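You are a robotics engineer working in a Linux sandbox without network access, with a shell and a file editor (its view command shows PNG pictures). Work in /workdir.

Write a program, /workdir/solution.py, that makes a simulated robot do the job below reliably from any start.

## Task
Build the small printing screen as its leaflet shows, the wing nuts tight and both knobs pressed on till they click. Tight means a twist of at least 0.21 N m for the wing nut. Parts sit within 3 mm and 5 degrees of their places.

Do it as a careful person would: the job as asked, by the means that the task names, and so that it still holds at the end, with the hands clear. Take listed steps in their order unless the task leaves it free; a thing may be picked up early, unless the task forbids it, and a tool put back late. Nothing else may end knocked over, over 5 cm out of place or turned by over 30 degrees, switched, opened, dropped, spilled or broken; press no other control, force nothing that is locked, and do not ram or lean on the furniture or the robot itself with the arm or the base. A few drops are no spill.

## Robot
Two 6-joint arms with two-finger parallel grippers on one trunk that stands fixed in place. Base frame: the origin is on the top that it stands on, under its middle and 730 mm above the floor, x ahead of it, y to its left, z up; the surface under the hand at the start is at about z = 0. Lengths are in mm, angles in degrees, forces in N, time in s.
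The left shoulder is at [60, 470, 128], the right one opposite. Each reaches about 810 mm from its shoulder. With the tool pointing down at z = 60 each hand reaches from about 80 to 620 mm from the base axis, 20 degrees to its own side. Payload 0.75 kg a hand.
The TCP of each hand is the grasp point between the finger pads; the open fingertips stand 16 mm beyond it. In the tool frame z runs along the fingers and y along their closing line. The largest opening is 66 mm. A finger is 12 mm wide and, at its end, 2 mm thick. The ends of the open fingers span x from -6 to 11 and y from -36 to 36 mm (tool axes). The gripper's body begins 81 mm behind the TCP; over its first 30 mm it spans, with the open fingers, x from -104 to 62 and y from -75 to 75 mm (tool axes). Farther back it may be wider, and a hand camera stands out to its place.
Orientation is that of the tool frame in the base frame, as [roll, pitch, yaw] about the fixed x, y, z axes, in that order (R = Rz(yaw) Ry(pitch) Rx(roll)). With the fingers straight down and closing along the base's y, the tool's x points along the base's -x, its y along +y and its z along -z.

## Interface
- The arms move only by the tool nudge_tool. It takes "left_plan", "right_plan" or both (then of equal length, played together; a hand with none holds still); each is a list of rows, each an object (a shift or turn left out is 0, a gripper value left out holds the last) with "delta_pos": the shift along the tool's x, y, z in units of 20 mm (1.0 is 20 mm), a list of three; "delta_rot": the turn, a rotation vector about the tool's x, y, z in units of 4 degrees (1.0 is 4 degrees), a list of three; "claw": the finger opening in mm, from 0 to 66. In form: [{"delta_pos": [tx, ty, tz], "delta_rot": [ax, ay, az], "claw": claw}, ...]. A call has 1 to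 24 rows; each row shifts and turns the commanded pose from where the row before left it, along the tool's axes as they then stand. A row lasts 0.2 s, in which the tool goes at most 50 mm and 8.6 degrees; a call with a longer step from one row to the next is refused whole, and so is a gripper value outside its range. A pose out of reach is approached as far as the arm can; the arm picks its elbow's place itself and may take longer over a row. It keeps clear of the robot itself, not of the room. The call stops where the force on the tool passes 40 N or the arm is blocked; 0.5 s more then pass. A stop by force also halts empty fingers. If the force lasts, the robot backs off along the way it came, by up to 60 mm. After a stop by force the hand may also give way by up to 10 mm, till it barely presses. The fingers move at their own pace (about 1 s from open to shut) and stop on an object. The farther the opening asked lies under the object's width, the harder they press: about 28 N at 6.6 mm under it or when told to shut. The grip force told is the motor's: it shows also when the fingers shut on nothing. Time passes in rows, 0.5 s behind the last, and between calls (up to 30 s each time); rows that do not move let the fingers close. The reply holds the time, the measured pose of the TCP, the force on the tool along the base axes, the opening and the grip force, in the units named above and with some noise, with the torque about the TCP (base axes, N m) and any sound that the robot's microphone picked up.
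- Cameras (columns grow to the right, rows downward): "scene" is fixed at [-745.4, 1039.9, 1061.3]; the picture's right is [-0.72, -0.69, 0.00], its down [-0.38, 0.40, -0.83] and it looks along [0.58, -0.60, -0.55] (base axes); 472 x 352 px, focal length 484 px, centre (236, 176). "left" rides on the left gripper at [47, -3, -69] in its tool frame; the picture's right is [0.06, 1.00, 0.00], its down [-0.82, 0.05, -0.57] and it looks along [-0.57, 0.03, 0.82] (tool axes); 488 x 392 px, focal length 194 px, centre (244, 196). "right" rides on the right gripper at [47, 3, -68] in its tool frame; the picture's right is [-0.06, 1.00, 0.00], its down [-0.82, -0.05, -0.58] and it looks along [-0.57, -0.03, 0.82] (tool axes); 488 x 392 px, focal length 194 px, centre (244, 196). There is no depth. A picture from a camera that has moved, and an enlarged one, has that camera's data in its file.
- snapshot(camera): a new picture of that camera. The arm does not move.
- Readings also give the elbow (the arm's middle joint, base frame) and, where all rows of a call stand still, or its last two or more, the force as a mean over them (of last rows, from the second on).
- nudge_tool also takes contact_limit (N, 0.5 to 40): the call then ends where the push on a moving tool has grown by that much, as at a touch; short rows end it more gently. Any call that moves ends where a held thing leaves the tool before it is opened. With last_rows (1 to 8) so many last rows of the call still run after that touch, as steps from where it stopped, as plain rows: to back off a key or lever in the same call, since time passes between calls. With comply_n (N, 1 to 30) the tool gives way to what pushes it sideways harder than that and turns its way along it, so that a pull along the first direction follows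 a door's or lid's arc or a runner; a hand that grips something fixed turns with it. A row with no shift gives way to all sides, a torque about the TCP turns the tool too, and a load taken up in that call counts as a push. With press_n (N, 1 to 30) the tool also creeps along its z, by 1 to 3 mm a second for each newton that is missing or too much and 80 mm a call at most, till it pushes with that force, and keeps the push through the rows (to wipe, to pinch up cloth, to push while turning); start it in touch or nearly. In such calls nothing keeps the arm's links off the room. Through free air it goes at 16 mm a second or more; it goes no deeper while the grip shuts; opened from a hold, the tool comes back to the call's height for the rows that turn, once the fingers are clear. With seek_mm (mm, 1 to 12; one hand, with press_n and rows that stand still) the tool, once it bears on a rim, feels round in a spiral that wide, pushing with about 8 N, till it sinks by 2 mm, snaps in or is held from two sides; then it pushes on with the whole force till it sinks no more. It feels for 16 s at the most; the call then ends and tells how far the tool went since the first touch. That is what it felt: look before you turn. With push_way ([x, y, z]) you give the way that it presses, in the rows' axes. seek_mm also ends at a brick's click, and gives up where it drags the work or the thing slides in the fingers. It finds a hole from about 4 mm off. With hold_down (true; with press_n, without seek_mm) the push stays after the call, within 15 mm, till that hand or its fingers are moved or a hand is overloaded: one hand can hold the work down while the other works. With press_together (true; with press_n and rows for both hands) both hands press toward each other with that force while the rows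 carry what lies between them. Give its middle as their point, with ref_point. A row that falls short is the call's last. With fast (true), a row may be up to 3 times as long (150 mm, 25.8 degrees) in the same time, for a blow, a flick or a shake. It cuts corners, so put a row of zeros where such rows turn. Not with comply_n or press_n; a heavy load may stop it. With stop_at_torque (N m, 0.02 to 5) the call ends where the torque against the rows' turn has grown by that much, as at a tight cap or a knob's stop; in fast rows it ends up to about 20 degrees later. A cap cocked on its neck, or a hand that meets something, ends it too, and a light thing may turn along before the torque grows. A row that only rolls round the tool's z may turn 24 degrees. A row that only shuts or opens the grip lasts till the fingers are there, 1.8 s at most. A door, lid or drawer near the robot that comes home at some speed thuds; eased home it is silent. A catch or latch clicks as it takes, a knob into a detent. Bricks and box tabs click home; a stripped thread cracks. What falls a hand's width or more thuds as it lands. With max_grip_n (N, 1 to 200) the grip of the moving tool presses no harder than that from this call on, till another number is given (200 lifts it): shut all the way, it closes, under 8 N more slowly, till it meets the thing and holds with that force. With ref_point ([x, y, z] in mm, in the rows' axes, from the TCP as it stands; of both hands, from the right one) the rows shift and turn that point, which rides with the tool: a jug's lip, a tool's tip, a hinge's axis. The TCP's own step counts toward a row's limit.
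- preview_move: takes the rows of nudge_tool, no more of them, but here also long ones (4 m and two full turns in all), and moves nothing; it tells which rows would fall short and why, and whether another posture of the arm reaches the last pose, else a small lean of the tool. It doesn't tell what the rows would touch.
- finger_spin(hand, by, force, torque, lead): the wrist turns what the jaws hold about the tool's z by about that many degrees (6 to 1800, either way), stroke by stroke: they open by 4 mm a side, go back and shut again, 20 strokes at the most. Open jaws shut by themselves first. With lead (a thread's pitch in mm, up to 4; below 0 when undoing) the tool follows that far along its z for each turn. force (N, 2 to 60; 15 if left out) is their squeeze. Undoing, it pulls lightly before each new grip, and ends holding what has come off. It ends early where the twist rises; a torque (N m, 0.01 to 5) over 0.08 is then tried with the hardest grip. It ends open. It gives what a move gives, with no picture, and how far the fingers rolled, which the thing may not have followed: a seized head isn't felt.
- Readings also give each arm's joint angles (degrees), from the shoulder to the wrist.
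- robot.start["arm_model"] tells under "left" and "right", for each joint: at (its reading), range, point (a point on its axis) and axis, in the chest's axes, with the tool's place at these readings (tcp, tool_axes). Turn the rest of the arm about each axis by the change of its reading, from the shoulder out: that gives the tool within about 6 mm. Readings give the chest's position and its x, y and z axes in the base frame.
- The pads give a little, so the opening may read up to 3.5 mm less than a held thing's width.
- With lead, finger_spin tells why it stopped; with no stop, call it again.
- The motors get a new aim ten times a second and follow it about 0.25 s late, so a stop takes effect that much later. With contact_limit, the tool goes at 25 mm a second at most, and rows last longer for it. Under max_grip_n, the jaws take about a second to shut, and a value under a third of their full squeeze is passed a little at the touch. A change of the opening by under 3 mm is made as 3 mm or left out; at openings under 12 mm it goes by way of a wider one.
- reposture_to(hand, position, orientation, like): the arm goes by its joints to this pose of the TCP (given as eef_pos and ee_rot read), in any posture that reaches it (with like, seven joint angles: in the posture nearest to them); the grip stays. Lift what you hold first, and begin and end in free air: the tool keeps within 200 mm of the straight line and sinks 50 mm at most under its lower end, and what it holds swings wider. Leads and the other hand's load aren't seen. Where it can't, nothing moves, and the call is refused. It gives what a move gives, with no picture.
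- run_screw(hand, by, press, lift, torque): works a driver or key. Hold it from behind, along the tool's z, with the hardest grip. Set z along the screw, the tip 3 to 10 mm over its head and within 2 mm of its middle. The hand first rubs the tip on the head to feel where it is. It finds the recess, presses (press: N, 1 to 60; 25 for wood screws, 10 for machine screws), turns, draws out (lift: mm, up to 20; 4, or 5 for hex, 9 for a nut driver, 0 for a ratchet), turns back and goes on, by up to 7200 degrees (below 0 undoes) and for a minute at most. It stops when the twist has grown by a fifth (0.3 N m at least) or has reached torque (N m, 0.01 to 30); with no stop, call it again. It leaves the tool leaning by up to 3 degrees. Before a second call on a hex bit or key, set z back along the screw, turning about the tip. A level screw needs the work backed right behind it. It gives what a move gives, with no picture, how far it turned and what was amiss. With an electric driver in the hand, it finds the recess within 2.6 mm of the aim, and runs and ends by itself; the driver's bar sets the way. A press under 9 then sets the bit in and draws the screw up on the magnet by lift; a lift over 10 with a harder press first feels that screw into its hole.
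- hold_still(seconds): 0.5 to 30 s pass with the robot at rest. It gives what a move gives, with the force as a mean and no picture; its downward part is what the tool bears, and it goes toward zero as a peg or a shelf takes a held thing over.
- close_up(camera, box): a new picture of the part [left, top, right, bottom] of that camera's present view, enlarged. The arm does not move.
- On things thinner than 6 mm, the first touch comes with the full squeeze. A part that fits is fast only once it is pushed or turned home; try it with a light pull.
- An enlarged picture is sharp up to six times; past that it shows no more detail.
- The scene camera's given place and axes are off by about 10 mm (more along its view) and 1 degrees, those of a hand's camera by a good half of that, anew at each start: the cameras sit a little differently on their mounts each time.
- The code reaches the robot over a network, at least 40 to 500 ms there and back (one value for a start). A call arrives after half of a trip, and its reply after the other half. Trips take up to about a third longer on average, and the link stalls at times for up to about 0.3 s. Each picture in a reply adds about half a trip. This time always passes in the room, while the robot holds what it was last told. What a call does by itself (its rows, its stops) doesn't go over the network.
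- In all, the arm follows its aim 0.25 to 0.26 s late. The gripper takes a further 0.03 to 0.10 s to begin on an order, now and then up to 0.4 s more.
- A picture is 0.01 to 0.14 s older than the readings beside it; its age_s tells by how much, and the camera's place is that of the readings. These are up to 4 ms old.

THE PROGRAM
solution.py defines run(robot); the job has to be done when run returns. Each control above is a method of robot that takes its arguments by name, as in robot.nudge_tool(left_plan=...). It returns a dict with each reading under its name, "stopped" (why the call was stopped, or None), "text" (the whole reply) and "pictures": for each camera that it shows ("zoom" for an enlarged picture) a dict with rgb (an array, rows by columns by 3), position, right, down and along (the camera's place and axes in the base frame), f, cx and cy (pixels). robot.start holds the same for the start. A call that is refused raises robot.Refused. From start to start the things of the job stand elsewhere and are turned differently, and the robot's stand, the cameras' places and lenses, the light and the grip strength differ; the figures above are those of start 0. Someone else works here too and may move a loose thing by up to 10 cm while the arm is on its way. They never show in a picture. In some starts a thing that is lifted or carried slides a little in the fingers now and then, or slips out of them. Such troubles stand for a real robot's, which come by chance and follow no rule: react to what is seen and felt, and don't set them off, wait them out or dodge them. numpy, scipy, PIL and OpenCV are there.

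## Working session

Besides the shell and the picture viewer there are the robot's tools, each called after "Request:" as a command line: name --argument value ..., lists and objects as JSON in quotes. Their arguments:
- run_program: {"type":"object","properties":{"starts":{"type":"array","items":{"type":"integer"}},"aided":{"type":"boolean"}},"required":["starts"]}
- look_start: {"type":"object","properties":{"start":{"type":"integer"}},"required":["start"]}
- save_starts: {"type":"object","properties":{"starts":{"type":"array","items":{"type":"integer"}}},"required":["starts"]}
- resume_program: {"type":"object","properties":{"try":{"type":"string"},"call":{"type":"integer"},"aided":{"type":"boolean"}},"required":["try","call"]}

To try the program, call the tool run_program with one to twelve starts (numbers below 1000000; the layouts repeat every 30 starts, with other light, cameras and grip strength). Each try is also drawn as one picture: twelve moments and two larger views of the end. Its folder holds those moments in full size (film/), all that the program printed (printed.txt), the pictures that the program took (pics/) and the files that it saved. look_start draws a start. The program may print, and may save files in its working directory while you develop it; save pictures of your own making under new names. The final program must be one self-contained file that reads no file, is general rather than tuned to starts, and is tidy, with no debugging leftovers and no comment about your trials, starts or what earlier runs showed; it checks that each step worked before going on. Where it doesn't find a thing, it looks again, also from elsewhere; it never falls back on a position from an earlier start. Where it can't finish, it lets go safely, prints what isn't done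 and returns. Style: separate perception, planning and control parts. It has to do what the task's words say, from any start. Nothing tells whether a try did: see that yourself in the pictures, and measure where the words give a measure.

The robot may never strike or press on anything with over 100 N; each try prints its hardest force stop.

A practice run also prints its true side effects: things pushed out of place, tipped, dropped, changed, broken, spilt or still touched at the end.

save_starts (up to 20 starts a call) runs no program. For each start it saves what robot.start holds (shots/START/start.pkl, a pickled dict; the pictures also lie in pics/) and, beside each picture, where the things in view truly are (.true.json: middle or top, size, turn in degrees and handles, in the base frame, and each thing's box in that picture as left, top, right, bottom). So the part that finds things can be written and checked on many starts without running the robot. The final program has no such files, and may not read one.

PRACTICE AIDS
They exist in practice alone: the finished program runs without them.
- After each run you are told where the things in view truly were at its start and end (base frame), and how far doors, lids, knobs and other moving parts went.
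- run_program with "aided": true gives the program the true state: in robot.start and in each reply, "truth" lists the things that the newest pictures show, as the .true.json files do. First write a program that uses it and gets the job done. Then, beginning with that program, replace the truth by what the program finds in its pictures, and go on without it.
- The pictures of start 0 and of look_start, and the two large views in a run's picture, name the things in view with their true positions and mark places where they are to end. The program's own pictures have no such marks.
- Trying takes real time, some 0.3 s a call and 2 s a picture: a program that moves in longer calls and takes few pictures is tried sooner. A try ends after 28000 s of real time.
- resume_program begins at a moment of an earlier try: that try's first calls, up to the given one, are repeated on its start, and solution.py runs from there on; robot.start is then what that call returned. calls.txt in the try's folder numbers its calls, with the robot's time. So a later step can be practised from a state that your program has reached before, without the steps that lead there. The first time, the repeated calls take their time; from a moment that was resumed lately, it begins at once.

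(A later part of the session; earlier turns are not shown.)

View /workdir/pics/m.png

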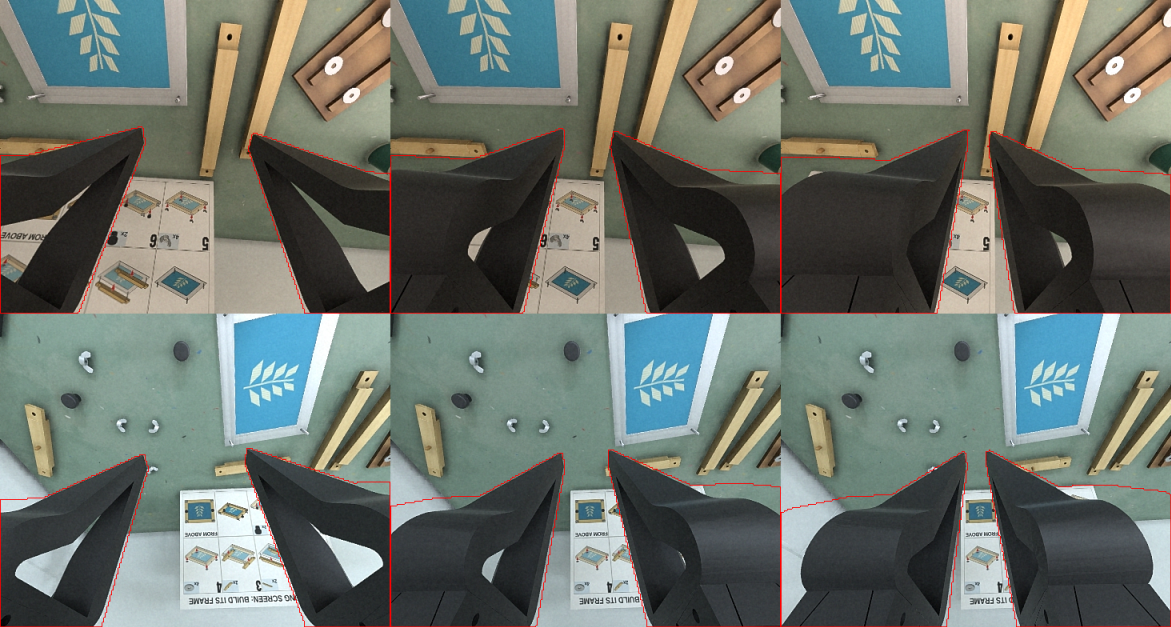

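```bash
cd /workdir && cat > src/d_calibration.py <<'EOF'
# ======================================================================================
# Perception: where the hands and their cameras truly are
# ======================================================================================


def skew(v):
    return np.array([[0, -v[2], v[1]], [v[2], 0, -v[0]], [-v[1], v[0], 0]])


def carried(lever):
    """Turns a (turn, shift) at one point into that at a point `lever` away from it."""
    return np.block([[np.eye(3), np.zeros((3, 3))], [-np.radians(skew(lever)), np.eye(3)]])


class Calibration:
    """One arm's errors: joint offsets, sag under load, a tilted base and a shifted camera."""

    SPREAD = np.r_[[2.5] * 6, 0.01, 0.06, 0.1, 0.3, 0.25, 0.01, 0.4, 0.4, 0.01, 0.7, 0.7, 0.7,
                   0.3, 0.3, 0.3, 0.3, 0.3, 0.3]

    def __init__(self, side, read_tool, given_camera):
        self.side = side
        self.given_mount = inverse(read_tool) @ given_camera
        self.seen_mount = self.given_mount
        self.errors = np.zeros(len(self.SPREAD))

    def base(self):
        centre = shift(*SHOULDER[self.side])
        return centre @ twist(self.errors[12:18]) @ inverse(centre)

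    def mount(self):
        return twist(self.errors[18:]) @ self.seen_mount

    def joint_error(self, q):
        return self.errors[:6] + self.errors[6:12] * gravity_load(self.side, q)

    def tool(self, q):
        """The true tool pose at these joint readings."""
        return self.base() @ forward(self.side, q + self.joint_error(q))

    def joints(self, tool):
        """The joint readings at which the tool truly has this pose, or None."""
        q = solve_joints(self.side, inverse(self.base()) @ tool)
        return None if q is None else q - self.joint_error(q - self.errors[:6])

    def joints_of_picture(self, data):
        return solve_joints(self.side, camera_pose(data) @ inverse(self.given_mount))

    def sensitivity(self, q):
        """The tool's (turn, shift) for a unit of each error."""
        tool = self.tool(q)
        J = jacobian(self.side, q + self.joint_error(q))[[3, 4, 5, 0, 1, 2]]
        return np.hstack([J, J * gravity_load(self.side, q), carried(tool[:3, 3] - SHOULDER[self.side]),
                          np.kron(np.eye(2), tool[:3, :3])])

    def fit_mount(self, data, gap):
        """Finds the camera's place from the fingertips in its picture; tells how well they matched."""
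        picture, model = Picture(data, self.given_mount), finger_outlines(gap)
        spread = (0.5, 0.5, 0.5, 6, 6, 6)
        fits = [fit_model([picture], model, shift(x, y), spread, (5, 3, 2, 1, 0.5), np.eye(4))
                for x, y in itertools.product((0, -6, 6, -12, 12), (0, -6, 6))]
        best = max(fits, key=lambda fit: fit.quality * min(fit.count, 150))
        best = fit_model([picture], model, best.pose, spread, (0.5, 0.3), np.eye(4))
        if best.quality > 0.6:
            self.seen_mount = inverse(best.pose) @ self.given_mount
        return best.quality


class Sighting:
    """The panel as one camera saw it at known joint readings."""

    def __init__(self, calibration, q, camera, fit):
        self.calibration, self.q = calibration, q
        self.in_camera = inverse(camera) @ fit.pose
        move = carried(calibration.tool(q)[:3, 3] - fit.pose[:3, 3])
        scatter = move @ np.linalg.inv(fit.information + 1e-4 * np.eye(6)) @ move.T
        scatter += np.diag([0.15, 0.15, 0.15, 0.35, 0.35, 0.35]) ** 2
        self.whiten = np.linalg.inv(np.linalg.cholesky(scatter))

    def panel(self):
        return self.calibration.tool(self.q) @ self.calibration.mount() @ self.in_camera


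def calibrate(calibrations, sightings):
    """Fits the arms' errors so that all sightings show one panel flat on the table.

    Returns the panel's pose and how far (in standard deviations) each sighting disagrees.
    """
    size = len(Calibration.SPREAD)
    first = sightings[-1].panel()
    place = np.array([first[0, 3], first[1, 3], yaw_of(first)])
    stiffness = np.r_[np.tile(Calibration.SPREAD ** -2, len(calibrations)), np.zeros(3)]
    for turn in range(10):
        panel = flat_pose(*place)
        H = np.diag(stiffness)
        g = -stiffness * np.concatenate([c.errors for c in calibrations] + [place])
        misses = []
        for sighting in sightings:
            calibration, seen = sighting.calibration, sighting.panel()
            move = carried(calibration.tool(sighting.q)[:3, 3] - seen[:3, 3])
            miss = sighting.whiten @ move @ pose_error(panel, seen)[[3, 4, 5, 0, 1, 2]]
            J = np.zeros((6, len(g)))
            k = calibrations.index(calibration) * size
            J[:, k:k + size] = calibration.sensitivity(sighting.q)
            J[:, -3:] = -move[:, [3, 4, 2]]
            J = sighting.whiten @ J
            misses.append(norm(miss) / np.sqrt(6))
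            weight = 1 / (1 + (misses[-1] / (2.5 if turn > 2 else 30)) ** 2)
            H += weight * J.T @ J
            g += weight * J.T @ miss
        step = np.linalg.solve(H, g)
        for k, calibration in enumerate(calibrations):
            calibration.errors = calibration.errors + step[k * size:(k + 1) * size]
        place = place + step[-3:]
    return flat_pose(*place), np.array(misses)
EOF
cat > src/h_arm.py <<'EOF'
# ======================================================================================
# Control: one arm
# ======================================================================================


class Blocked(Exception):
    """A move could not be planned, or was stopped on its way."""


def read_pose(reply, side):
    R = Rotation.from_euler("xyz", reply[side + "_ee_rot"], degrees=True).as_matrix()
    return pose(R, reply[side + "_eef_pos"])


class Arm:
    """Moves a hand to true poses, making up for the joints' offsets and their friction."""

    JOINT_SETS = [np.array(s, bool) for s in itertools.product((0, 1), repeat=6) if any(s)]

    def __init__(self, robot, side):
        self.robot, self.side = robot, side
        self.take(robot.start)
        self.calibration = Calibration(side, self.read, camera_pose(robot.start["pictures"][side]))
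        self.command = self.read
        self.aim = self.q
        self.sounds = ""

    def take(self, reply):
        self.reply, side = reply, self.side
        self.read = read_pose(reply, side)
        self.gap, self.squeeze = reply[side + "_finger_gap"], reply[side + "_finger_force"]
        rough = np.array(reply[side + "_joint angles"])[[0, 1, 3, 4, 5, 6]] * JOINT_SIGN[side]
        weight = 1 / np.array([0.08, 0.08, 0.08, 0.04, 0.04, 0.04])
        J = jacobian(side, rough) * weight[:, None]
        miss = weight * pose_error(self.read, forward(side, rough))
        self.q = rough + np.linalg.solve(J.T @ J + np.eye(6) / 0.04 ** 2, J.T @ miss)

    @property
    def tool(self):
        return self.calibration.tool(self.q)

    def slack(self, q):
        """Middle and half width of the range of commands within which a joint stays at q."""
        load = gravity_load(self.side, q)
        middle = np.array([0, -0.2, 0, 0, 0, 0]) - load * (0, 0.126, 0.115, 0.7, 0.43, 0)
        return middle, np.array([0.17, 0.23 + 0.081 * abs(load[1]), 0.47, 0.2, 0.28, 0.17])

    def joints(self, tool):
        q = self.calibration.joints(tool)
        if not within_limits(q):
            raise Blocked("a pose is out of reach")
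        return q

    def rows_to(self, aims):
        """Rows for a list of joint commands, split where a step is too long for one row."""
        rows, command, last = [], self.command, self.aim
        for aim in aims:
            for parts in itertools.count(1):
                poses = [command] + [forward(self.side, q) for q in np.linspace(last, aim, parts + 1)[1:]]
                steps = [inverse(a) @ b for a, b in zip(poses, poses[1:])]
                turns = [vector_of(step[:3, :3]) for step in steps]
                if max(norm(step[:3, 3]) for step in steps) < 48 and max(map(norm, turns)) < 8.3:
                    break
                if parts > 60:
                    raise Blocked("the command is too far from the joints")
            rows += [({"delta_pos": (step[:3, 3] / 20).tolist(), "delta_rot": (turn / 4).tolist()}, end, q)
                     for step, turn, end, q in zip(steps, turns, poses[1:], np.linspace(last, aim, parts + 1)[1:])]
            command, last = poses[-1], aim
        return rows

    def play(self, rows, **options):
        reply = self.robot.nudge_tool(**{self.side + "_plan": rows}, **options)
        self.take(reply)
        self.sounds += " ".join(str(value) for key, value in reply.items() if "sound" in key)
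        return reply["stopped"]

    def send(self, aims, rest=0, claw=None, **options):
        """Plays joint commands; raises Blocked where the robot stops them."""
        rows = self.rows_to(aims)
        rows += [({}, *(rows[-1][1:] if rows else (self.command, self.aim)))] * rest
        if claw is not None:
            rows[0] = (dict(rows[0][0], claw=float(claw)), *rows[0][1:])
        for k in range(0, len(rows), 24):
            batch = rows[k:k + 24]
            stopped = self.play([row for row, _, _ in batch], **options)
            self.command, self.aim = batch[-1][1:]
            if stopped:
                self.command, self.aim = self.read, self.q
                raise Blocked(stopped)

    def follow(self, path, rest=0, claw=None):
        """Goes through joint readings; each command leads its joint by the friction."""
        aims, last, lead = [], self.q, np.zeros(6)
        for q in path:
            middle, half = self.slack(q)
            lead = np.where(np.abs(q - last) > 0.02, np.sign(q - last), lead)
            last = np.where(np.abs(q - last) > 0.02, q, last)
            aims.append(q + middle + 0.85 * lead * half)
        self.send(aims, rest, claw)

    def sync(self):
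        """Makes the robot's command known, by a short move up in free air."""
        goal = shift(z=15) @ self.read
        turn = Rotation.from_matrix(goal[:3, :3]).as_euler("xyz", degrees=True)
        self.take(self.robot.reposture_to(hand=self.side, position=goal[:3, 3].tolist(), orientation=turn.tolist(),
                                          like=list(self.reply[self.side + "_joint angles"])))
        self.command, self.aim = goal, solve_joints(self.side, goal)

    def line(self, goal, step=10.0, rest=0, claw=None):
        """A straight move that slows down toward its end."""
        start = self.tool
        miss = pose_error(goal, start)
        count = int(np.ceil(max(norm(miss[:3]) / step, norm(miss[3:]) / 5, 1)))
        self.follow([self.joints(blend(start, goal, t)) for t in eased(count)], rest, claw)

    def swing(self, goal, step=40.0, rest=0, claw=None):
        """A move round the shoulder, for long ways at a safe height."""
        path = swing_path(self.side, self.q, self.joints(goal), step)
        if path is None:
            raise Blocked("no way to a pose")
        self.follow(path, rest, claw)

    def lift_to(self, z, step=15.0):
        tool = self.tool
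        if tool[2, 3] < z - 3:
            self.line(shift(z=z - tool[2, 3]) @ tool, step)

    def settle(self, goal, across=0.5, height=1.0, tilt=1.2, yaw=1.0, tries=6):
        """Nudges the fewest and finest joints till the tool is within these limits of the goal."""
        limits = np.array([across, across, height, tilt, tilt, yaw])
        extra, joints = np.zeros((2, 6)), np.arange(6)
        for attempt in range(tries + 1):
            miss = pose_error(goal, self.tool) / limits
            worst = max(norm(miss[:2]), abs(miss[2]), norm(miss[3:5]), abs(miss[5]))
            if worst < 1 or attempt == tries:
                return worst
            J = jacobian(self.side, self.q) / limits[:, None]
            turn = min((self.joint_step(J, miss, chosen) for chosen in self.JOINT_SETS), key=lambda s: s[0])[1]
            way, start = np.sign(turn), self.q
            middle, half = self.slack(start)
            edge = start + middle + way * (half + extra[(way > 0) * 1, joints])
            count = int(np.clip(np.ceil(np.abs(turn).max() / 0.3), 1, 6))
            self.send([edge + 0.9 * turn * t for t in np.arange(1, count + 1) / count], rest=1)
            gone = (self.q - start) * way
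            short = np.abs(turn) - gone
            extra[(way > 0) * 1, joints] += np.abs(way) * np.where(
                gone < 0.03, np.clip(0.7 * short, 0.05, 0.2), np.clip(0.5 * short, -0.15, 0.15))

    @staticmethod
    def joint_step(J, miss, chosen):
        """The turn of the chosen joints that best removes a miss, and the miss to be expected after it."""
        turn = np.zeros(6)
        turn[chosen] = np.linalg.solve(J[:, chosen].T @ J[:, chosen] + 0.05 * np.eye(chosen.sum()),
                                       J[:, chosen].T @ miss)
        scatter = np.minimum(0.1, 0.04 + 0.4 * np.abs(turn)) * chosen * np.linalg.norm(J, axis=0)
        return np.sum((J @ turn - miss) ** 2) + np.sum(scatter ** 2), turn

    def set_grip(self, opening, force=200.0):
        stopped = self.play([{"claw": float(opening)}, {}], max_grip_n=force)
        if stopped:
            self.command, self.aim = self.read, self.q
        return self.gap

    def picture_of(self, data, blockers=()):
        q = self.calibration.joints_of_picture(data)
        tool = self.calibration.tool(q)
        picture = Picture(data, tool @ self.calibration.mount(), finger_blockers(tool, self.gap) + list(blockers))
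        picture.q, picture.tool = q, tool
        return picture

    def look(self):
        return self.picture_of(self.robot.snapshot(camera=self.side)["pictures"][self.side])

    def enlarged(self, points, camera):
        """The data of a close-up that holds these points, as seen from this camera pose."""
        data = self.robot.start["pictures"][self.side]
        size = np.array(data["rgb"].shape[1::-1], float)
        Y = apply(inverse(camera), points)
        uv = np.clip(data["f"] * Y[:, :2] / np.maximum(Y[:, 2:], 1) + (data["cx"], data["cy"]), 0, size)
        half = size / 2 * np.clip(((uv.max(0) - uv.min(0) + 6) / size).max(), 1 / 6, 1)
        middle = np.clip((uv.max(0) + uv.min(0)) / 2, half, size - half)
        box = np.r_[middle - half, middle + half].tolist()
        return self.robot.close_up(camera=self.side, box=box)["pictures"]["zoom"]

    def look_closely(self, points):
        return self.picture_of(self.enlarged(points, self.tool @ self.calibration.mount()))
EOF
cat > src/f_paths.py <<'EOF'
# ======================================================================================
# Planning: reach and ways
# ======================================================================================


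def eased(count):
    """Shares of a way, one for each row, with shorter steps at both ends."""
    steps = np.r_[0.5, np.ones(count - 1), 0.35, 0.15] if count > 1 else np.array([0.6, 0.3, 0.1])
    return np.cumsum(steps) / steps.sum()


def swing_path(side, q0, q1, step=40.0):
    """Joint angles on a way round the shoulder along which the fingertips' height changes evenly."""
    def flat_view(q):
        T = forward(side, np.r_[0, q[1:]])
        return T[:3, 3], T[:3, 2]
    (p0, z0), (p1, z1) = flat_view(q0), flat_view(q1)
    radius = max(p0[0], p1[0]) - SHOULDER[side][0]
    length = np.hypot(norm(p1 - p0), np.radians(q1[0] - q0[0]) * radius)
    turn = abs((q1[0] - q1[5]) - (q0[0] - q0[5])) + np.degrees(norm(z1 - z0))
    path = []
    for t in eased(int(np.ceil(max(length / step, turn / 7.5, abs(q1[5] - q0[5]) / 12, 1)))):
        z = unit(z0 + t * (z1 - z0))
        y = unit(np.cross(z, (-1, 0, 0)))
        q = solve_joints(side, pose(np.c_[np.cross(y, z), y, z], p0 + t * (p1 - p0)))
        if q is None:
            return None
        q[[0, 5]] = (q0 + t * (q1 - q0))[[0, 5]]
        path.append(q)
    return path if all(within_limits(q, -2) for q in path) else None


def body_points(side, q):
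    """Points on the outside of the hand, and the wrist and the elbow."""
    T, points, _ = chain(side, q)
    hand = [(x, y, z) for x in (-104, 62) for y in (-75, 75) for z in (-81, -130)]
    return np.vstack([apply(T, hand + [(0, 0, FINGERTIP)]), points[[2, 3]]])


def clear_of_room(side, q):
    """Whether hand and elbow keep off the table, the camera post, the leaflet and the wall."""
    X = body_points(side, q)
    hand = X[:8]
    leaflet = (np.abs(X[:, 1] - 30) < 270) & (X[:, 0] > 535 + 0.55 * X[:, 2]) & (X[:, 2] < 290)
    return bool(hand[:, 2].min() > 6 and np.hypot(X[:, 0], X[:, 1]).min() > 70 and not leaflet.any()
                and X[-2, 1] > -630)


def reachable(side, tool, margin=7.0):
    q = solve_joints(side, tool)
    return within_limits(q, margin) and clear_of_room(side, q)


def from_shoulder(side, azimuth, radius, z, turn=0.0, lean=0.0):
    """A tool pose by its bearing (toward the other arm) and distance from the shoulder."""
    azimuth *= -1 if side == "left" else 1
    p = SHOULDER[side] * (1, 1, 0) + rot_z(azimuth) @ (radius, 0, z)
    return tool_pose(p, azimuth + turn, lean)


def bearing(side, p):
    return heading(np.asarray(p)[:2] - SHOULDER[side][:2])


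def radius_of(side, p):
    return norm(np.asarray(p)[:2] - SHOULDER[side][:2])


def panel_views(side, centre, count=9):
    """Tool poses that show the panel from postures as unlike as may be."""
    options = []
    for turn, lean, bank, distance in itertools.product(range(-150, 151, 50), (-35, -15, 0, 20), (-22, 0, 22), (150, 230)):
        outward = bearing(side, centre)
        R = rot_z(outward) @ rot_y(lean) @ rot_x(bank) @ tool_pose((0, 0, 0), turn)[:3, :3]
        T = pose(R, centre - R @ (47 - 0.13 * (distance + 69), 0, distance))
        if T[2, 3] > 115 and reachable(side, T) and body_points(side, solve_joints(side, T))[:8, 2].min() > 150:
            options.append((solve_joints(side, T), T, distance))
    if not options:
        return []
    scale = np.array([10, 20, 25, 30, 25, 90])
    chosen = [min(options, key=lambda o: abs(o[0][5]) + abs(o[0][3]) + abs(o[0][4] - 65) - o[2])]
    while len(chosen) < min(count, len(options)):
        chosen.append(max(options, key=lambda o: min(norm((o[0] - c[0]) / scale) for c in chosen)))
    tour = [chosen.pop(0)]
    while chosen:
        tour.append(chosen.pop(int(np.argmin([np.abs(c[0] - tour[-1][0]).sum() for c in chosen]))))
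    return [T for _, T, _ in tour]
EOF
cat > src/e_detect.py <<'EOF'
# ======================================================================================
# Perception: finding the parts
# ======================================================================================

PANEL = panel_model()
STENCIL = Model([Line(flat(rectangle(102, 72), PANEL_TOP))])


def mask_picture(picture, mask):
    """A picture that shows only this mask."""
    data = {"rgb": np.dstack([mask.astype(np.uint8) * 200] * 3), "f": picture.f,
            "cx": picture.centre[0], "cy": picture.centre[1]}
    return Picture(data, picture.camera, picture.blockers)


def stencil_mask(picture):
    """The largest blue patch, with its holes filled."""
    r, g, b = np.moveaxis(cv2.GaussianBlur(picture.rgb, (0, 0), 1).astype(float), 2, 0)
    blue = ((b - r) / (b + r + 10) > 0.23) & (b > 0.95 * g) & (b > 50)
    outlines, _ = cv2.findContours(blue.astype(np.uint8), cv2.RETR_EXTERNAL, cv2.CHAIN_APPROX_NONE)
    mask = np.zeros(blue.shape, np.uint8)
    if outlines:
        cv2.drawContours(mask, [max(outlines, key=cv2.contourArea)], -1, 1, -1)
    return mask


def pixels_of(mask):
    return np.argwhere(mask)[:, ::-1] + 0.5


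def footprint(picture, mask, z):
    """Middle, length, width and heading of the smallest rectangle round a mask laid at height z."""
    X = picture.on_plane(pixels_of(mask), z)[:, :2].astype(np.float32)
    middle, (a, b), angle = cv2.minAreaRect(X)
    return np.array(middle), max(a, b), min(a, b), angle + 90 * (b > a)


def find_panel(picture, spread, guess=None):
    """The panel's pose from its blue stencil and the print on it, or None."""
    mask = stencil_mask(picture)
    if mask.sum() < 400:
        return None
    middle, _, _, angle = footprint(picture, mask, PANEL_TOP)
    starts = [flat_pose(*middle, angle), flat_pose(*middle, angle + 90)] + ([] if guess is None else [guess])
    rough = [fit_model([mask_picture(picture, mask)], STENCIL, T, spread, (40, 25, 12, 6, 3)) for T in starts]
    rough = max(rough, key=lambda fit: fit.quality * fit.count).pose
    fits = [fit_model([picture], PANEL, rough @ pose(rot_z(turn)), spread, (3, 2, 1, 1)) for turn in (0, 180)]
    best = max(fits, key=lambda fit: fit.quality)
    return best if best.quality > 0.6 and best.count > 100 else None
EOF
cat > dev/t_survey.py <<'EOF'
import pickle,time
def run(robot):
    arms={s:Arm(robot,s) for s in ('left','right')}; log=dict(cal=[],survey=[],truth=[],fing={})
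    pics=robot.start['pictures']; best=None
    for name,d in pics.items():
        pic=Picture(d,camera_pose(d)); m=stencil_mask(pic)
        if m.sum()>100:
            mid,a,b,ang=footprint(pic,m,2)
            if best is None or a*b>best[0] and a<260: best=(a*b,mid)
    centre=np.r_[best[1],0]
    park={s:from_shoulder(s,8,300,270) for s in arms}
    for A in arms.values():
        A.sync(); A.swing(park[A.side],claw=36)
    cals=[A.calibration for A in arms.values()]; S=[]; panel=None
    for A in arms.values():
        views=panel_views(A.side,centre)
        for k,T in enumerate(views):
            try: A.swing(T,rest=1,claw=66 if k else 36)
            except Blocked as e: print('blocked',e); continue
            if k==0:
                d=A.enlarged(np.array([(x,y,z) for x,z in ((22,16),(-18,5)) for y in (-36,36)]),A.calibration.given_mount)
                ql=A.calibration.fit_mount(d,A.gap); log['fing'][A.side]=(d,A.gap,ql); A.set_grip(66)
            d=robot.snapshot(camera=A.side); log['truth']+=d.get('truth',[]); d=d['pictures'][A.side]; pic=A.picture_of(d)
            f=find_panel(pic,(4,4,4,30,30,20),panel); log['cal'].append((A.side,d,A.gap,f and f.quality))
            if f:
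                S.append(Sighting(A.calibration,pic.q,pic.camera,f)); panel,miss=calibrate(cals,S)
        A.swing(park[A.side])
    print('fing',[round(v[2],2) for v in log['fing'].values()],'views',len(S),'/',len(log['cal']),'miss max %.1f'%miss.max(),'panel',np.round([*panel[:2,3],yaw_of(panel)],1))
    for A in arms.values():
        for az,r,turn in ((5,300,0),(-25,300,0),(-12,440,0),(15,440,0),(42,440,0),(68,440,0),(75,300,0),(40,300,0),(40,200,0)):
            try: A.swing(from_shoulder(A.side,az,r,240,turn,-12 if r>400 else 0),rest=1)
            except Blocked as e: print('blocked',az,r,e); continue
            d=robot.snapshot(camera=A.side); log['truth']+=d.get('truth',[]); log['survey'].append((A.side,d['pictures'][A.side],A.gap))
        A.swing(park[A.side])
    log['cals']={s:(A.calibration.given_mount,A.calibration.seen_mount,A.calibration.errors) for s,A in arms.items()}; log['panel']=panel
    pickle.dump(log,open('log.pkl','wb'))
EOF
python3 dev/build.py dev/t_survey.py; python3 - <<'EOF'
import sys; sys.path.insert(0,'/workdir/dev')
from dv import *
P,M=pickle.load(open('dev/fing.pkl','rb'))
for s in range(4):
    L=pickle.load(open(f'runs/014_start{s}/log.pkl','rb'))
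    for l in L[1::4]:
        c=Calibration(l[0],read_pose(l[2],l[0]),camera_pose(l[3])); t=time.time(); q=c.fit_mount(l[4],l[2][l[0]+'_finger_gap'])
        print(s,l[0],round(q,2),pose_error(c.seen_mount@inverse(M[s,l[0]]),np.eye(4)),round(time.time()-t,1))
for c in ([302,39,0],[413,-50,0],[202,-228,0],[400,-228,0]):
    for side in ('left','right'):
        V=panel_views(side,np.array(c,float)); print(c,side,len(V))
print(np.array([solve_joints(side,T) for T in V]))
EOF
```

```text
0 left 0.98 [ 0.08 -0.03 -0.05 -0.12 -0.46 -0.05] 0.7
0 right 1.0 [ 0.01  0.03 -0.07  0.11  0.14  0.08] 0.6
1 left 0.98 [ 0.04 -0.04 -0.09 -0.14 -0.23 -0.17] 0.6
1 right 0.97 [ 0.01  0.02 -0.08  0.09  0.23  0.08] 0.6
2 left 0.97 [-0.    0.02 -0.05  0.07 -0.19  0.17] 0.3
2 right 0.99 [ 0.01  0.02 -0.02  0.06 -0.07  0.08] 0.4
3 left 0.97 [ 0.02 -0.   -0.09 -0.04 -0.04  0.04] 0.4
3 right 0.98 [-0.03  0.01 -0.    0.03  0.27  0.02] 0.3
[302, 39, 0] left 9
[302, 39, 0] right 9
[413, -50, 0] left 9
[413, -50, 0] right 9
[202, -228, 0] left 9
[202, -228, 0] right 9
[400, -228, 0] left 7
[400, -228, 0] right 9
[[  35.44   -8.53  101.64    0.     71.89   -0.  ]
 [  61.65   -1.67   99.75  -26.68   79.91  133.43]
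 [  13.56   16.47   73.88   20.54   97.7   129.45]
 [  -5.36  -18.63  129.66   44.05   65.18  144.26]
 [   9.24   -1.67   99.75   26.68   79.91 -133.43]
 [  22.05   37.32   55.93   18.06  110.2  -156.72]
 [  57.32   16.47   73.88  -20.54   97.7  -129.45]
 [  76.25  -18.63  129.66  -44.05   65.18 -144.26]
 [  47.73   44.94   43.65  -19.12  114.26   53.99]]
```

Request:
run_program --starts '[0,3,26]' --aided true

```text
start 0: the program crashed; ended at 41 s after 28 calls; force stops 1, the hardest at 40 N; side effects: frame panel is still touched; picture: runs/015_start0/film.png
truly, at the start (base frame, mm): stencil panel middle [302.0, 39.0, 15.0], turned -86.0 degrees; long frame bar middle [410.0, 227.0, 10.0], turned 0.0 degrees; short frame bar middle [203.0, -177.0, 16.0], turned 25.0 degrees; long frame bar middle [355.0, 299.0, 10.0], turned 2.0 degrees; short frame bar middle [498.0, -103.0, 16.0], turned 93.0 degrees; washer middle [257.0, 419.0, 18.0], turned -126.0 degrees; washer middle [349.0, 426.0, 18.0], turned -126.0 degrees; washer middle [314.0, 378.0, 18.0], turned -126.0 degrees; lifting knob middle [287.0, -350.0, 15.0], turned 67.0 degrees; lifting knob middle [447.0, -238.0, 15.0], turned -149.0 degrees; wing nut middle [398.0, -145.0, 7.0], turned 154.0 degrees; wing nut middle [415.0, -447.0, 7.0], turned 91.0 degrees; wing nut middle [341.0, -263.0, 7.0], turned -162.0 degrees; washer rest middle [303.0, 422.0, 9.0], turned -126.0 degrees; screen leaflet middle [661.0, 40.0, 133.0], turned -88.0 degrees; can middle [450.0, 568.0, 68.0], turned -90.0 degrees
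truly, at the end (base frame, mm): stencil panel middle [283.0, 35.0, 15.0], turned -86.0 degrees; long frame bar middle [410.0, 227.0, 10.0], turned 0.0 degrees; short frame bar middle [203.0, -177.0, 16.0], turned 25.0 degrees; long frame bar middle [355.0, 299.0, 10.0], turned 2.0 degrees; short frame bar middle [498.0, -103.0, 16.0], turned 93.0 degrees; lifting knob middle [287.0, -350.0, 15.0], turned 67.0 degrees; lifting knob middle [447.0, -238.0, 15.0], turned -149.0 degrees; wing nut middle [398.0, -145.0, 7.0], turned 154.0 degrees; wing nut middle [490.0, -345.0, 7.0], turned 163.0 degrees; wing nut middle [415.0, -447.0, 7.0], turned 91.0 degrees; wing nut middle [341.0, -263.0, 7.0], turned -162.0 degrees; screen leaflet middle [661.0, 40.0, 133.0], turned -88.0 degrees; washer rest middle [303.0, 422.0, 9.0], turned -126.0 degrees
blocked no way to a pose
Traceback (most recent call last):
  File "solution.py", line 962, in run
    A.swing(park[A.side])
    ~~~~~~~^^^^^^^^^^^^^^
  File "solution.py", line 868, in swing
    self.follow(path, rest, claw)
    ~~~~~~~~~~~^^^^^^^^^^^^^^^^^^
  File "solution.py", line 846, in follow
    self.send(aims, rest, claw)
    ~~~~~~~~~^^^^^^^^^^^^^^^^^^
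  File "solution.py", line 836, in send
    raise Blocked(stopped)
<run_path>.Blocked: stopped in row 3 (left hand): the force on the tool passed its limit at 40 N (the readings are from after the stop); the commanded pose is now the measured one

start 3: the program crashed; ended at 34 s after 19 calls; force stops 0; side effects: none; picture: runs/015_start3/film.png
truly, at the start (base frame, mm): stencil panel middle [267.0, 51.0, 15.0], turned 6.0 degrees; long frame bar middle [390.0, 232.0, 10.0], turned -3.0 degrees; short frame bar middle [469.0, 38.0, 16.0], turned -85.0 degrees; long frame bar middle [378.0, 302.0, 10.0], turned 171.0 degrees; short frame bar middle [361.0, -487.0, 16.0], turned 151.0 degrees; washer middle [394.0, 457.0, 18.0], turned -85.0 degrees; washer middle [398.0, 398.0, 18.0], turned -85.0 degrees; washer middle [463.0, 463.0, 18.0], turned -85.0 degrees; washer middle [468.0, 403.0, 18.0], turned -85.0 degrees; lifting knob middle [266.0, -354.0, 15.0], turned -50.0 degrees; lifting knob middle [204.0, -122.0, 15.0], turned 140.0 degrees; wing nut middle [339.0, -205.0, 7.0], turned -34.0 degrees; wing nut middle [206.0, -298.0, 7.0], turned 162.0 degrees; wing nut middle [462.0, -241.0, 7.0], turned 111.0 degrees; wing nut middle [327.0, -277.0, 7.0], turned 152.0 degrees; washer rest middle [431.0, 430.0, 9.0], turned -85.0 degrees
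truly, at the end (base frame, mm): stencil panel middle [267.0, 51.0, 15.0], turned 6.0 degrees; long frame bar middle [390.0, 232.0, 10.0], turned -3.0 degrees; short frame bar middle [469.0, 38.0, 16.0], turned -85.0 degrees; long frame bar middle [378.0, 302.0, 10.0], turned 171.0 degrees; short frame bar middle [361.0, -487.0, 16.0], turned 151.0 degrees; washer middle [394.0, 457.0, 18.0], turned -85.0 degrees; washer middle [398.0, 398.0, 18.0], turned -85.0 degrees; washer middle [463.0, 463.0, 18.0], turned -85.0 degrees; washer middle [468.0, 403.0, 18.0], turned -85.0 degrees; lifting knob middle [266.0, -354.0, 15.0], turned -50.0 degrees; lifting knob middle [204.0, -122.0, 15.0], turned 140.0 degrees; wing nut middle [339.0, -205.0, 7.0], turned -34.0 degrees; wing nut middle [206.0, -298.0, 7.0], turned 162.0 degrees; wing nut middle [462.0, -241.0, 7.0], turned 111.0 degrees; wing nut middle [327.0, -277.0, 7.0], turned 152.0 degrees; washer rest middle [431.0, 430.0, 9.0], turned -85.0 degrees
blocked no way to a pose
blocked no way to a pose
blocked no way to a pose
blocked no way to a pose
Traceback (most recent call last):
  File "solution.py", line 962, in run
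    A.swing(park[A.side])
    ~~~~~~~^^^^^^^^^^^^^^
  File "solution.py", line 867, in swing
    raise Blocked("no way to a pose")
<run_path>.Blocked: no way to a pose

start 26: the program ran to its end; ended at 149 s after 76 calls; force stops 2, the hardest at 41 N; side effects: none; picture: runs/015_start26/film.png
truly, at the start (base frame, mm): stencil panel middle [408.0, 36.0, 15.0], turned -153.0 degrees; long frame bar middle [421.0, 228.0, 10.0], turned 5.0 degrees; short frame bar middle [470.0, -162.0, 16.0], turned 3.0 degrees; long frame bar middle [504.0, 291.0, 10.0], turned 178.0 degrees; short frame bar middle [463.0, -234.0, 16.0], turned -175.0 degrees; washer middle [409.0, 452.0, 18.0], turned -82.0 degrees; washer middle [417.0, 393.0, 18.0], turned -82.0 degrees; washer middle [478.0, 462.0, 18.0], turned -82.0 degrees; washer middle [486.0, 402.0, 18.0], turned -82.0 degrees; lifting knob middle [195.0, -268.0, 15.0], turned 59.0 degrees; lifting knob middle [406.0, -370.0, 15.0], turned -83.0 degrees; wing nut middle [296.0, -410.0, 7.0], turned 145.0 degrees; wing nut middle [268.0, -179.0, 7.0], turned 69.0 degrees; wing nut middle [133.0, -351.0, 7.0], turned 97.0 degrees; screen leaflet middle [684.0, 20.0, 133.0], turned -90.0 degrees; washer rest middle [448.0, 427.0, 9.0], turned -82.0 degrees
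truly, at the end (base frame, mm): stencil panel middle [408.0, 36.0, 15.0], turned -153.0 degrees; long frame bar middle [421.0, 228.0, 10.0], turned 5.0 degrees; short frame bar middle [470.0, -162.0, 16.0], turned 3.0 degrees; long frame bar middle [504.0, 291.0, 10.0], turned 178.0 degrees; short frame bar middle [463.0, -234.0, 16.0], turned -175.0 degrees; washer middle [409.0, 452.0, 18.0], turned -82.0 degrees; washer middle [417.0, 393.0, 18.0], turned -82.0 degrees; washer middle [478.0, 462.0, 18.0], turned -82.0 degrees; washer middle [486.0, 402.0, 18.0], turned -82.0 degrees; lifting knob middle [195.0, -268.0, 15.0], turned 59.0 degrees; lifting knob middle [406.0, -370.0, 15.0], turned -83.0 degrees; wing nut middle [516.0, -308.0, 7.0], turned -113.0 degrees; wing nut middle [296.0, -410.0, 7.0], turned 145.0 degrees; wing nut middle [268.0, -179.0, 7.0], turned 69.0 degrees; wing nut middle [133.0, -351.0, 7.0], turned 97.0 degrees; can middle [450.0, 568.0, 68.0], turned -90.0 degrees
truly, parts that move: glue can nozzle slides from 0 (shut) to 3 (open) mm: -0 at the start, -0 to -0 on the way, -0 at the end
blocked no way to a pose
blocked no way to a pose
blocked no way to a pose
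blocked no way to a pose
fing [np.float64(0.97), np.float64(0.51)] views 14 / 14 miss max 7.5 panel [ 414.    35.  -152.5]
blocked -25 300 stopped in row 9 (right hand): the force on the tool passed its limit at 41 N (the readings are from after the stop); the commanded pose is now the measured one
blocked -12 440 stopped in row 4 (right hand): the force on the tool passed its limit at 40 N (the readings are from after the stop); the commanded pose is now the measured one
blocked 40 200 stopped in row 5 (right hand): the arm was blocked (upper arm on something outside); the commanded pose is now the measured one
```

```bash
cd /workdir && tail -12 runs/015_start0/calls.txt | cut -c1-260; echo; grep -n -i "stop\|block" runs/015_start26/calls.txt | cut -c1-300; ls runs/015_start26 runs/015_start26/film
```

```text
17 27.3 s snapshot
18 33.0 s nudge_tool
19 34.2 s nudge_tool
20 35.5 s nudge_tool
21 35.6 s snapshot
22 37.0 s nudge_tool
23 37.9 s nudge_tool
24 38.7 s nudge_tool
25 38.8 s snapshot
26 39.8 s nudge_tool
27 39.9 s snapshot
28 41.1 s nudge_tool

runs/015_start26:
calls.txt
film
film.png
log.pkl
pics
printed.txt
solution.py

runs/015_start26/film:
00_0s.png
01_12s.png
02_26s.png
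03_41s.png
04_54s.png
05_70s.png
06_82s.png
07_97s.png
08_109s.png
09_123s.png
10_139s.png
11_149s.png
```

View /workdir/runs/015_start0/film.png

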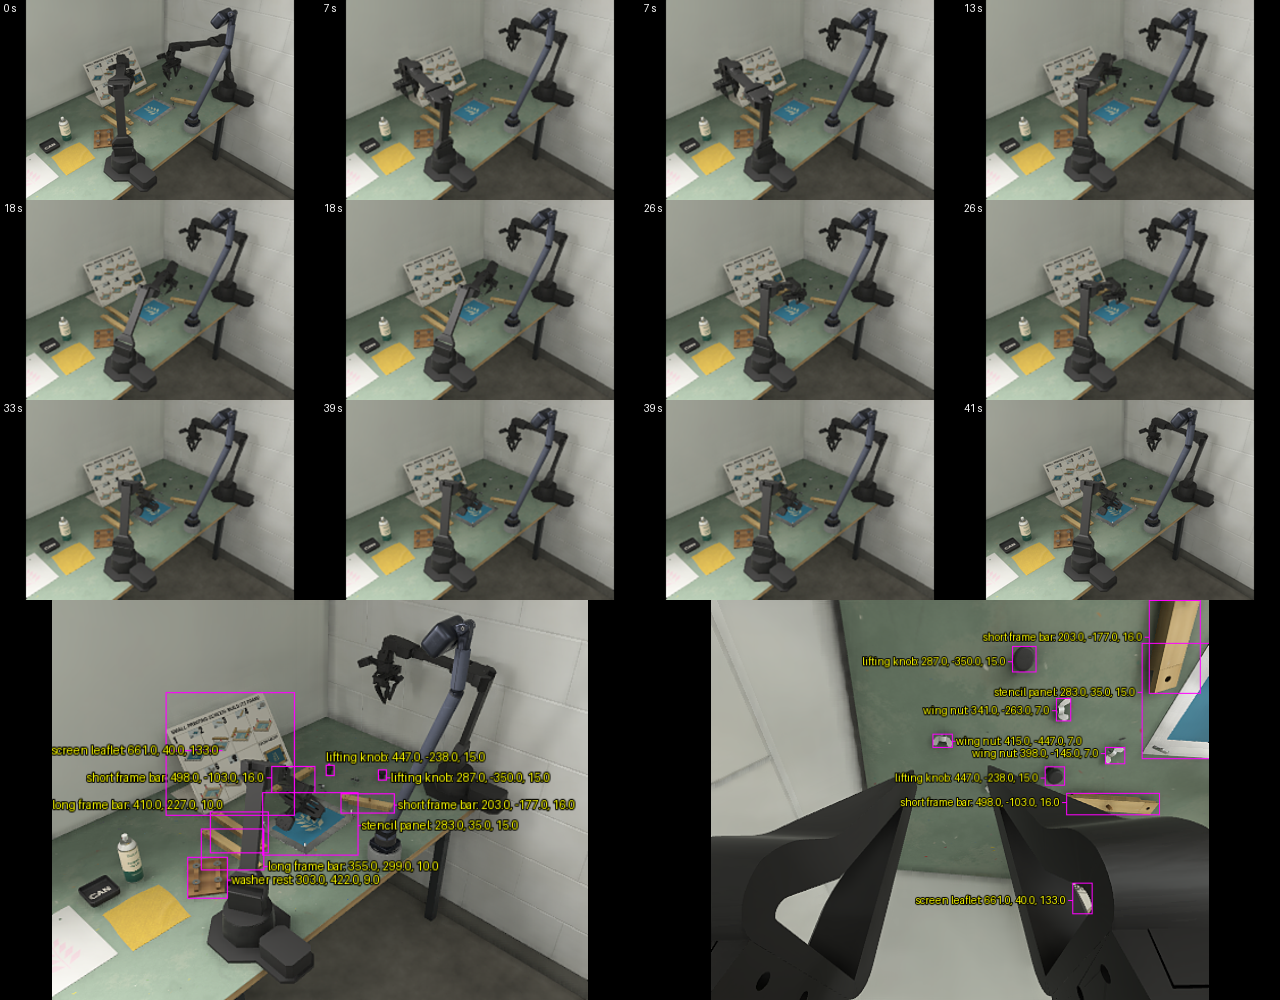

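View /workdir/runs/015_start26/film.png

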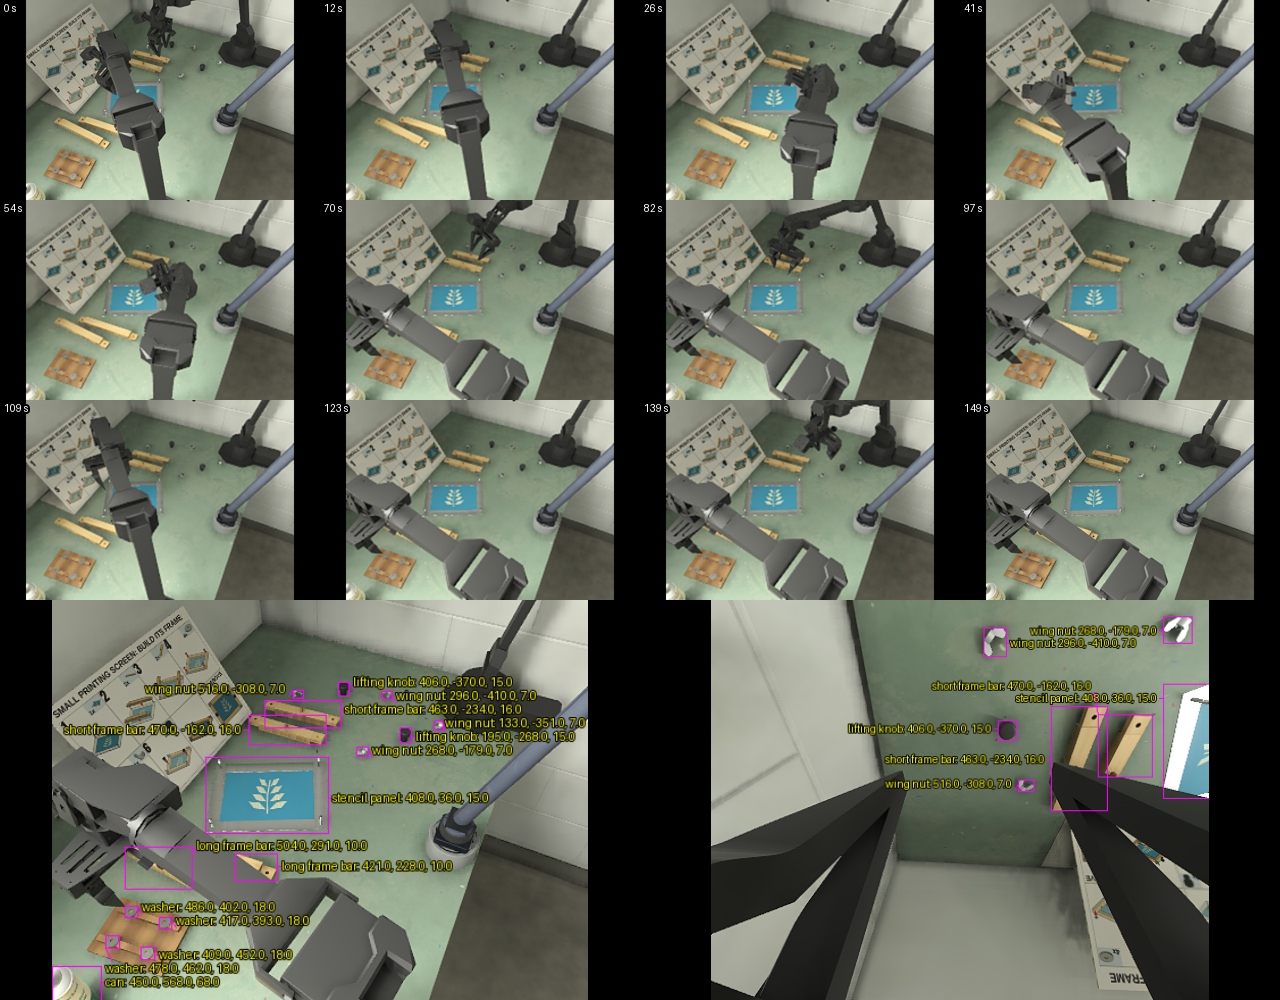

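```bash
cd /workdir && cat > dev/wrap.py <<'EOF'
import pickle as _pk, traceback as _tb
class _Proxy:
    def __init__(s,r): s._r=r; s.start=r.start; s.Refused=r.Refused; s.log=[]; s.f=open('replies.txt','w')
    def __getattr__(s,name):
        fn=getattr(s._r,name)
        def call(**kw):
            r=fn(**kw); s.log.append((name,kw,{k:v for k,v in r.items() if k!='pictures'}))
            if name not in('snapshot','close_up'):
                keep=[l for l in r['text'].split('\n') if not any(l.startswith(p) for p in ('left_','right_','chest','clock'))]
                side='left' if 'left_plan' in kw or kw.get('hand')=='left' else 'right'
                s.f.write(f"{len(s.log)} {name} {side} t={r.get('clock')} rows={len(kw.get(side+'_plan',[]))} { {k:v for k,v in kw.items() if 'plan' not in k} } p={r.get(side+'_eef_pos')} F={r.get(side+'_contact_force')} M={r.get(side+'_moment')} gap={r.get(side+'_finger_gap')} {r.get(side+'_finger_force')} {[l[:300] for l in keep if 'allow a turn' not in l and not l.startswith('truth')]}\n"); s.f.flush()
            return r
        return call
_run=run
def run(robot):
    P=_Proxy(robot); globals()['PROXY']=P
    try: _run(P)
    except Exception: print(_tb.format_exc()[-700:])
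    finally: _pk.dump(P.log,open('calls.pkl','wb'))
EOF
python3 dev/build.py dev/t_survey.py dev/wrap.py
```

```text
(no output)
```

Request:
run_program --starts '[0]' --aided true

```text
start 0: the program ran to its end; ended at 155 s after 94 calls; force stops 2, the hardest at 54 N; side effects: none; picture: runs/016_start0/film.png
truly, at the start (base frame, mm): stencil panel middle [302.0, 39.0, 15.0], turned -86.0 degrees; long frame bar middle [410.0, 227.0, 10.0], turned 0.0 degrees; short frame bar middle [203.0, -177.0, 16.0], turned 25.0 degrees; long frame bar middle [355.0, 299.0, 10.0], turned 2.0 degrees; short frame bar middle [498.0, -103.0, 16.0], turned 93.0 degrees; washer middle [257.0, 419.0, 18.0], turned -126.0 degrees; washer middle [349.0, 426.0, 18.0], turned -126.0 degrees; washer middle [314.0, 378.0, 18.0], turned -126.0 degrees; lifting knob middle [287.0, -350.0, 15.0], turned 67.0 degrees; lifting knob middle [447.0, -238.0, 15.0], turned -149.0 degrees; wing nut middle [398.0, -145.0, 7.0], turned 154.0 degrees; wing nut middle [415.0, -447.0, 7.0], turned 91.0 degrees; wing nut middle [341.0, -263.0, 7.0], turned -162.0 degrees; washer rest middle [303.0, 422.0, 9.0], turned -126.0 degrees; screen leaflet middle [661.0, 40.0, 133.0], turned -88.0 degrees; can middle [450.0, 568.0, 68.0], turned -90.0 degrees
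truly, at the end (base frame, mm): stencil panel middle [376.0, 57.0, 15.0], turned -76.0 degrees; long frame bar middle [410.0, 227.0, 10.0], turned 0.0 degrees; short frame bar middle [445.0, -115.0, 16.0], turned 27.0 degrees; long frame bar middle [355.0, 299.0, 10.0], turned 2.0 degrees; short frame bar middle [557.0, -93.0, 16.0], turned 92.0 degrees; washer middle [292.0, 467.0, 18.0], turned -126.0 degrees; washer middle [257.0, 419.0, 18.0], turned -126.0 degrees; washer middle [349.0, 426.0, 18.0], turned -126.0 degrees; washer middle [314.0, 378.0, 18.0], turned -126.0 degrees; lifting knob middle [287.0, -350.0, 15.0], turned 67.0 degrees; lifting knob middle [447.0, -238.0, 15.0], turned -149.0 degrees; wing nut middle [417.0, -158.0, 6.0], turned 61.0 degrees; wing nut middle [490.0, -345.0, 7.0], turned 163.0 degrees; wing nut middle [415.0, -447.0, 7.0], turned 91.0 degrees; wing nut middle [341.0, -263.0, 7.0], turned -162.0 degrees; can middle [450.0, 568.0, 68.0], turned -90.0 degrees
truly, parts that move: glue can nozzle slides from 0 (shut) to 3 (open) mm: -0 at the start, -0 to -0 on the way, -0 at the end
blocked no way to a pose
blocked no way to a pose
fing [np.float64(0.99), np.float64(0.97)] views 11 / 16 miss max 1.5 panel [283.1  22.5 -88.3]
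blocked 5 300 stopped in row 1 (left hand): the force on the tool passed its limit at 40 N (the readings are from after the stop); the commanded pose is now the measured one
blocked -12 440 stopped in row 3 (right hand): the force on the tool passed its limit at 54 N (the readings are from after the stop); the commanded pose is now the measured one
blocked 40 200 stopped in row 5 (right hand): the arm was blocked (upper arm on something outside); the commanded pose is now the measured one
```

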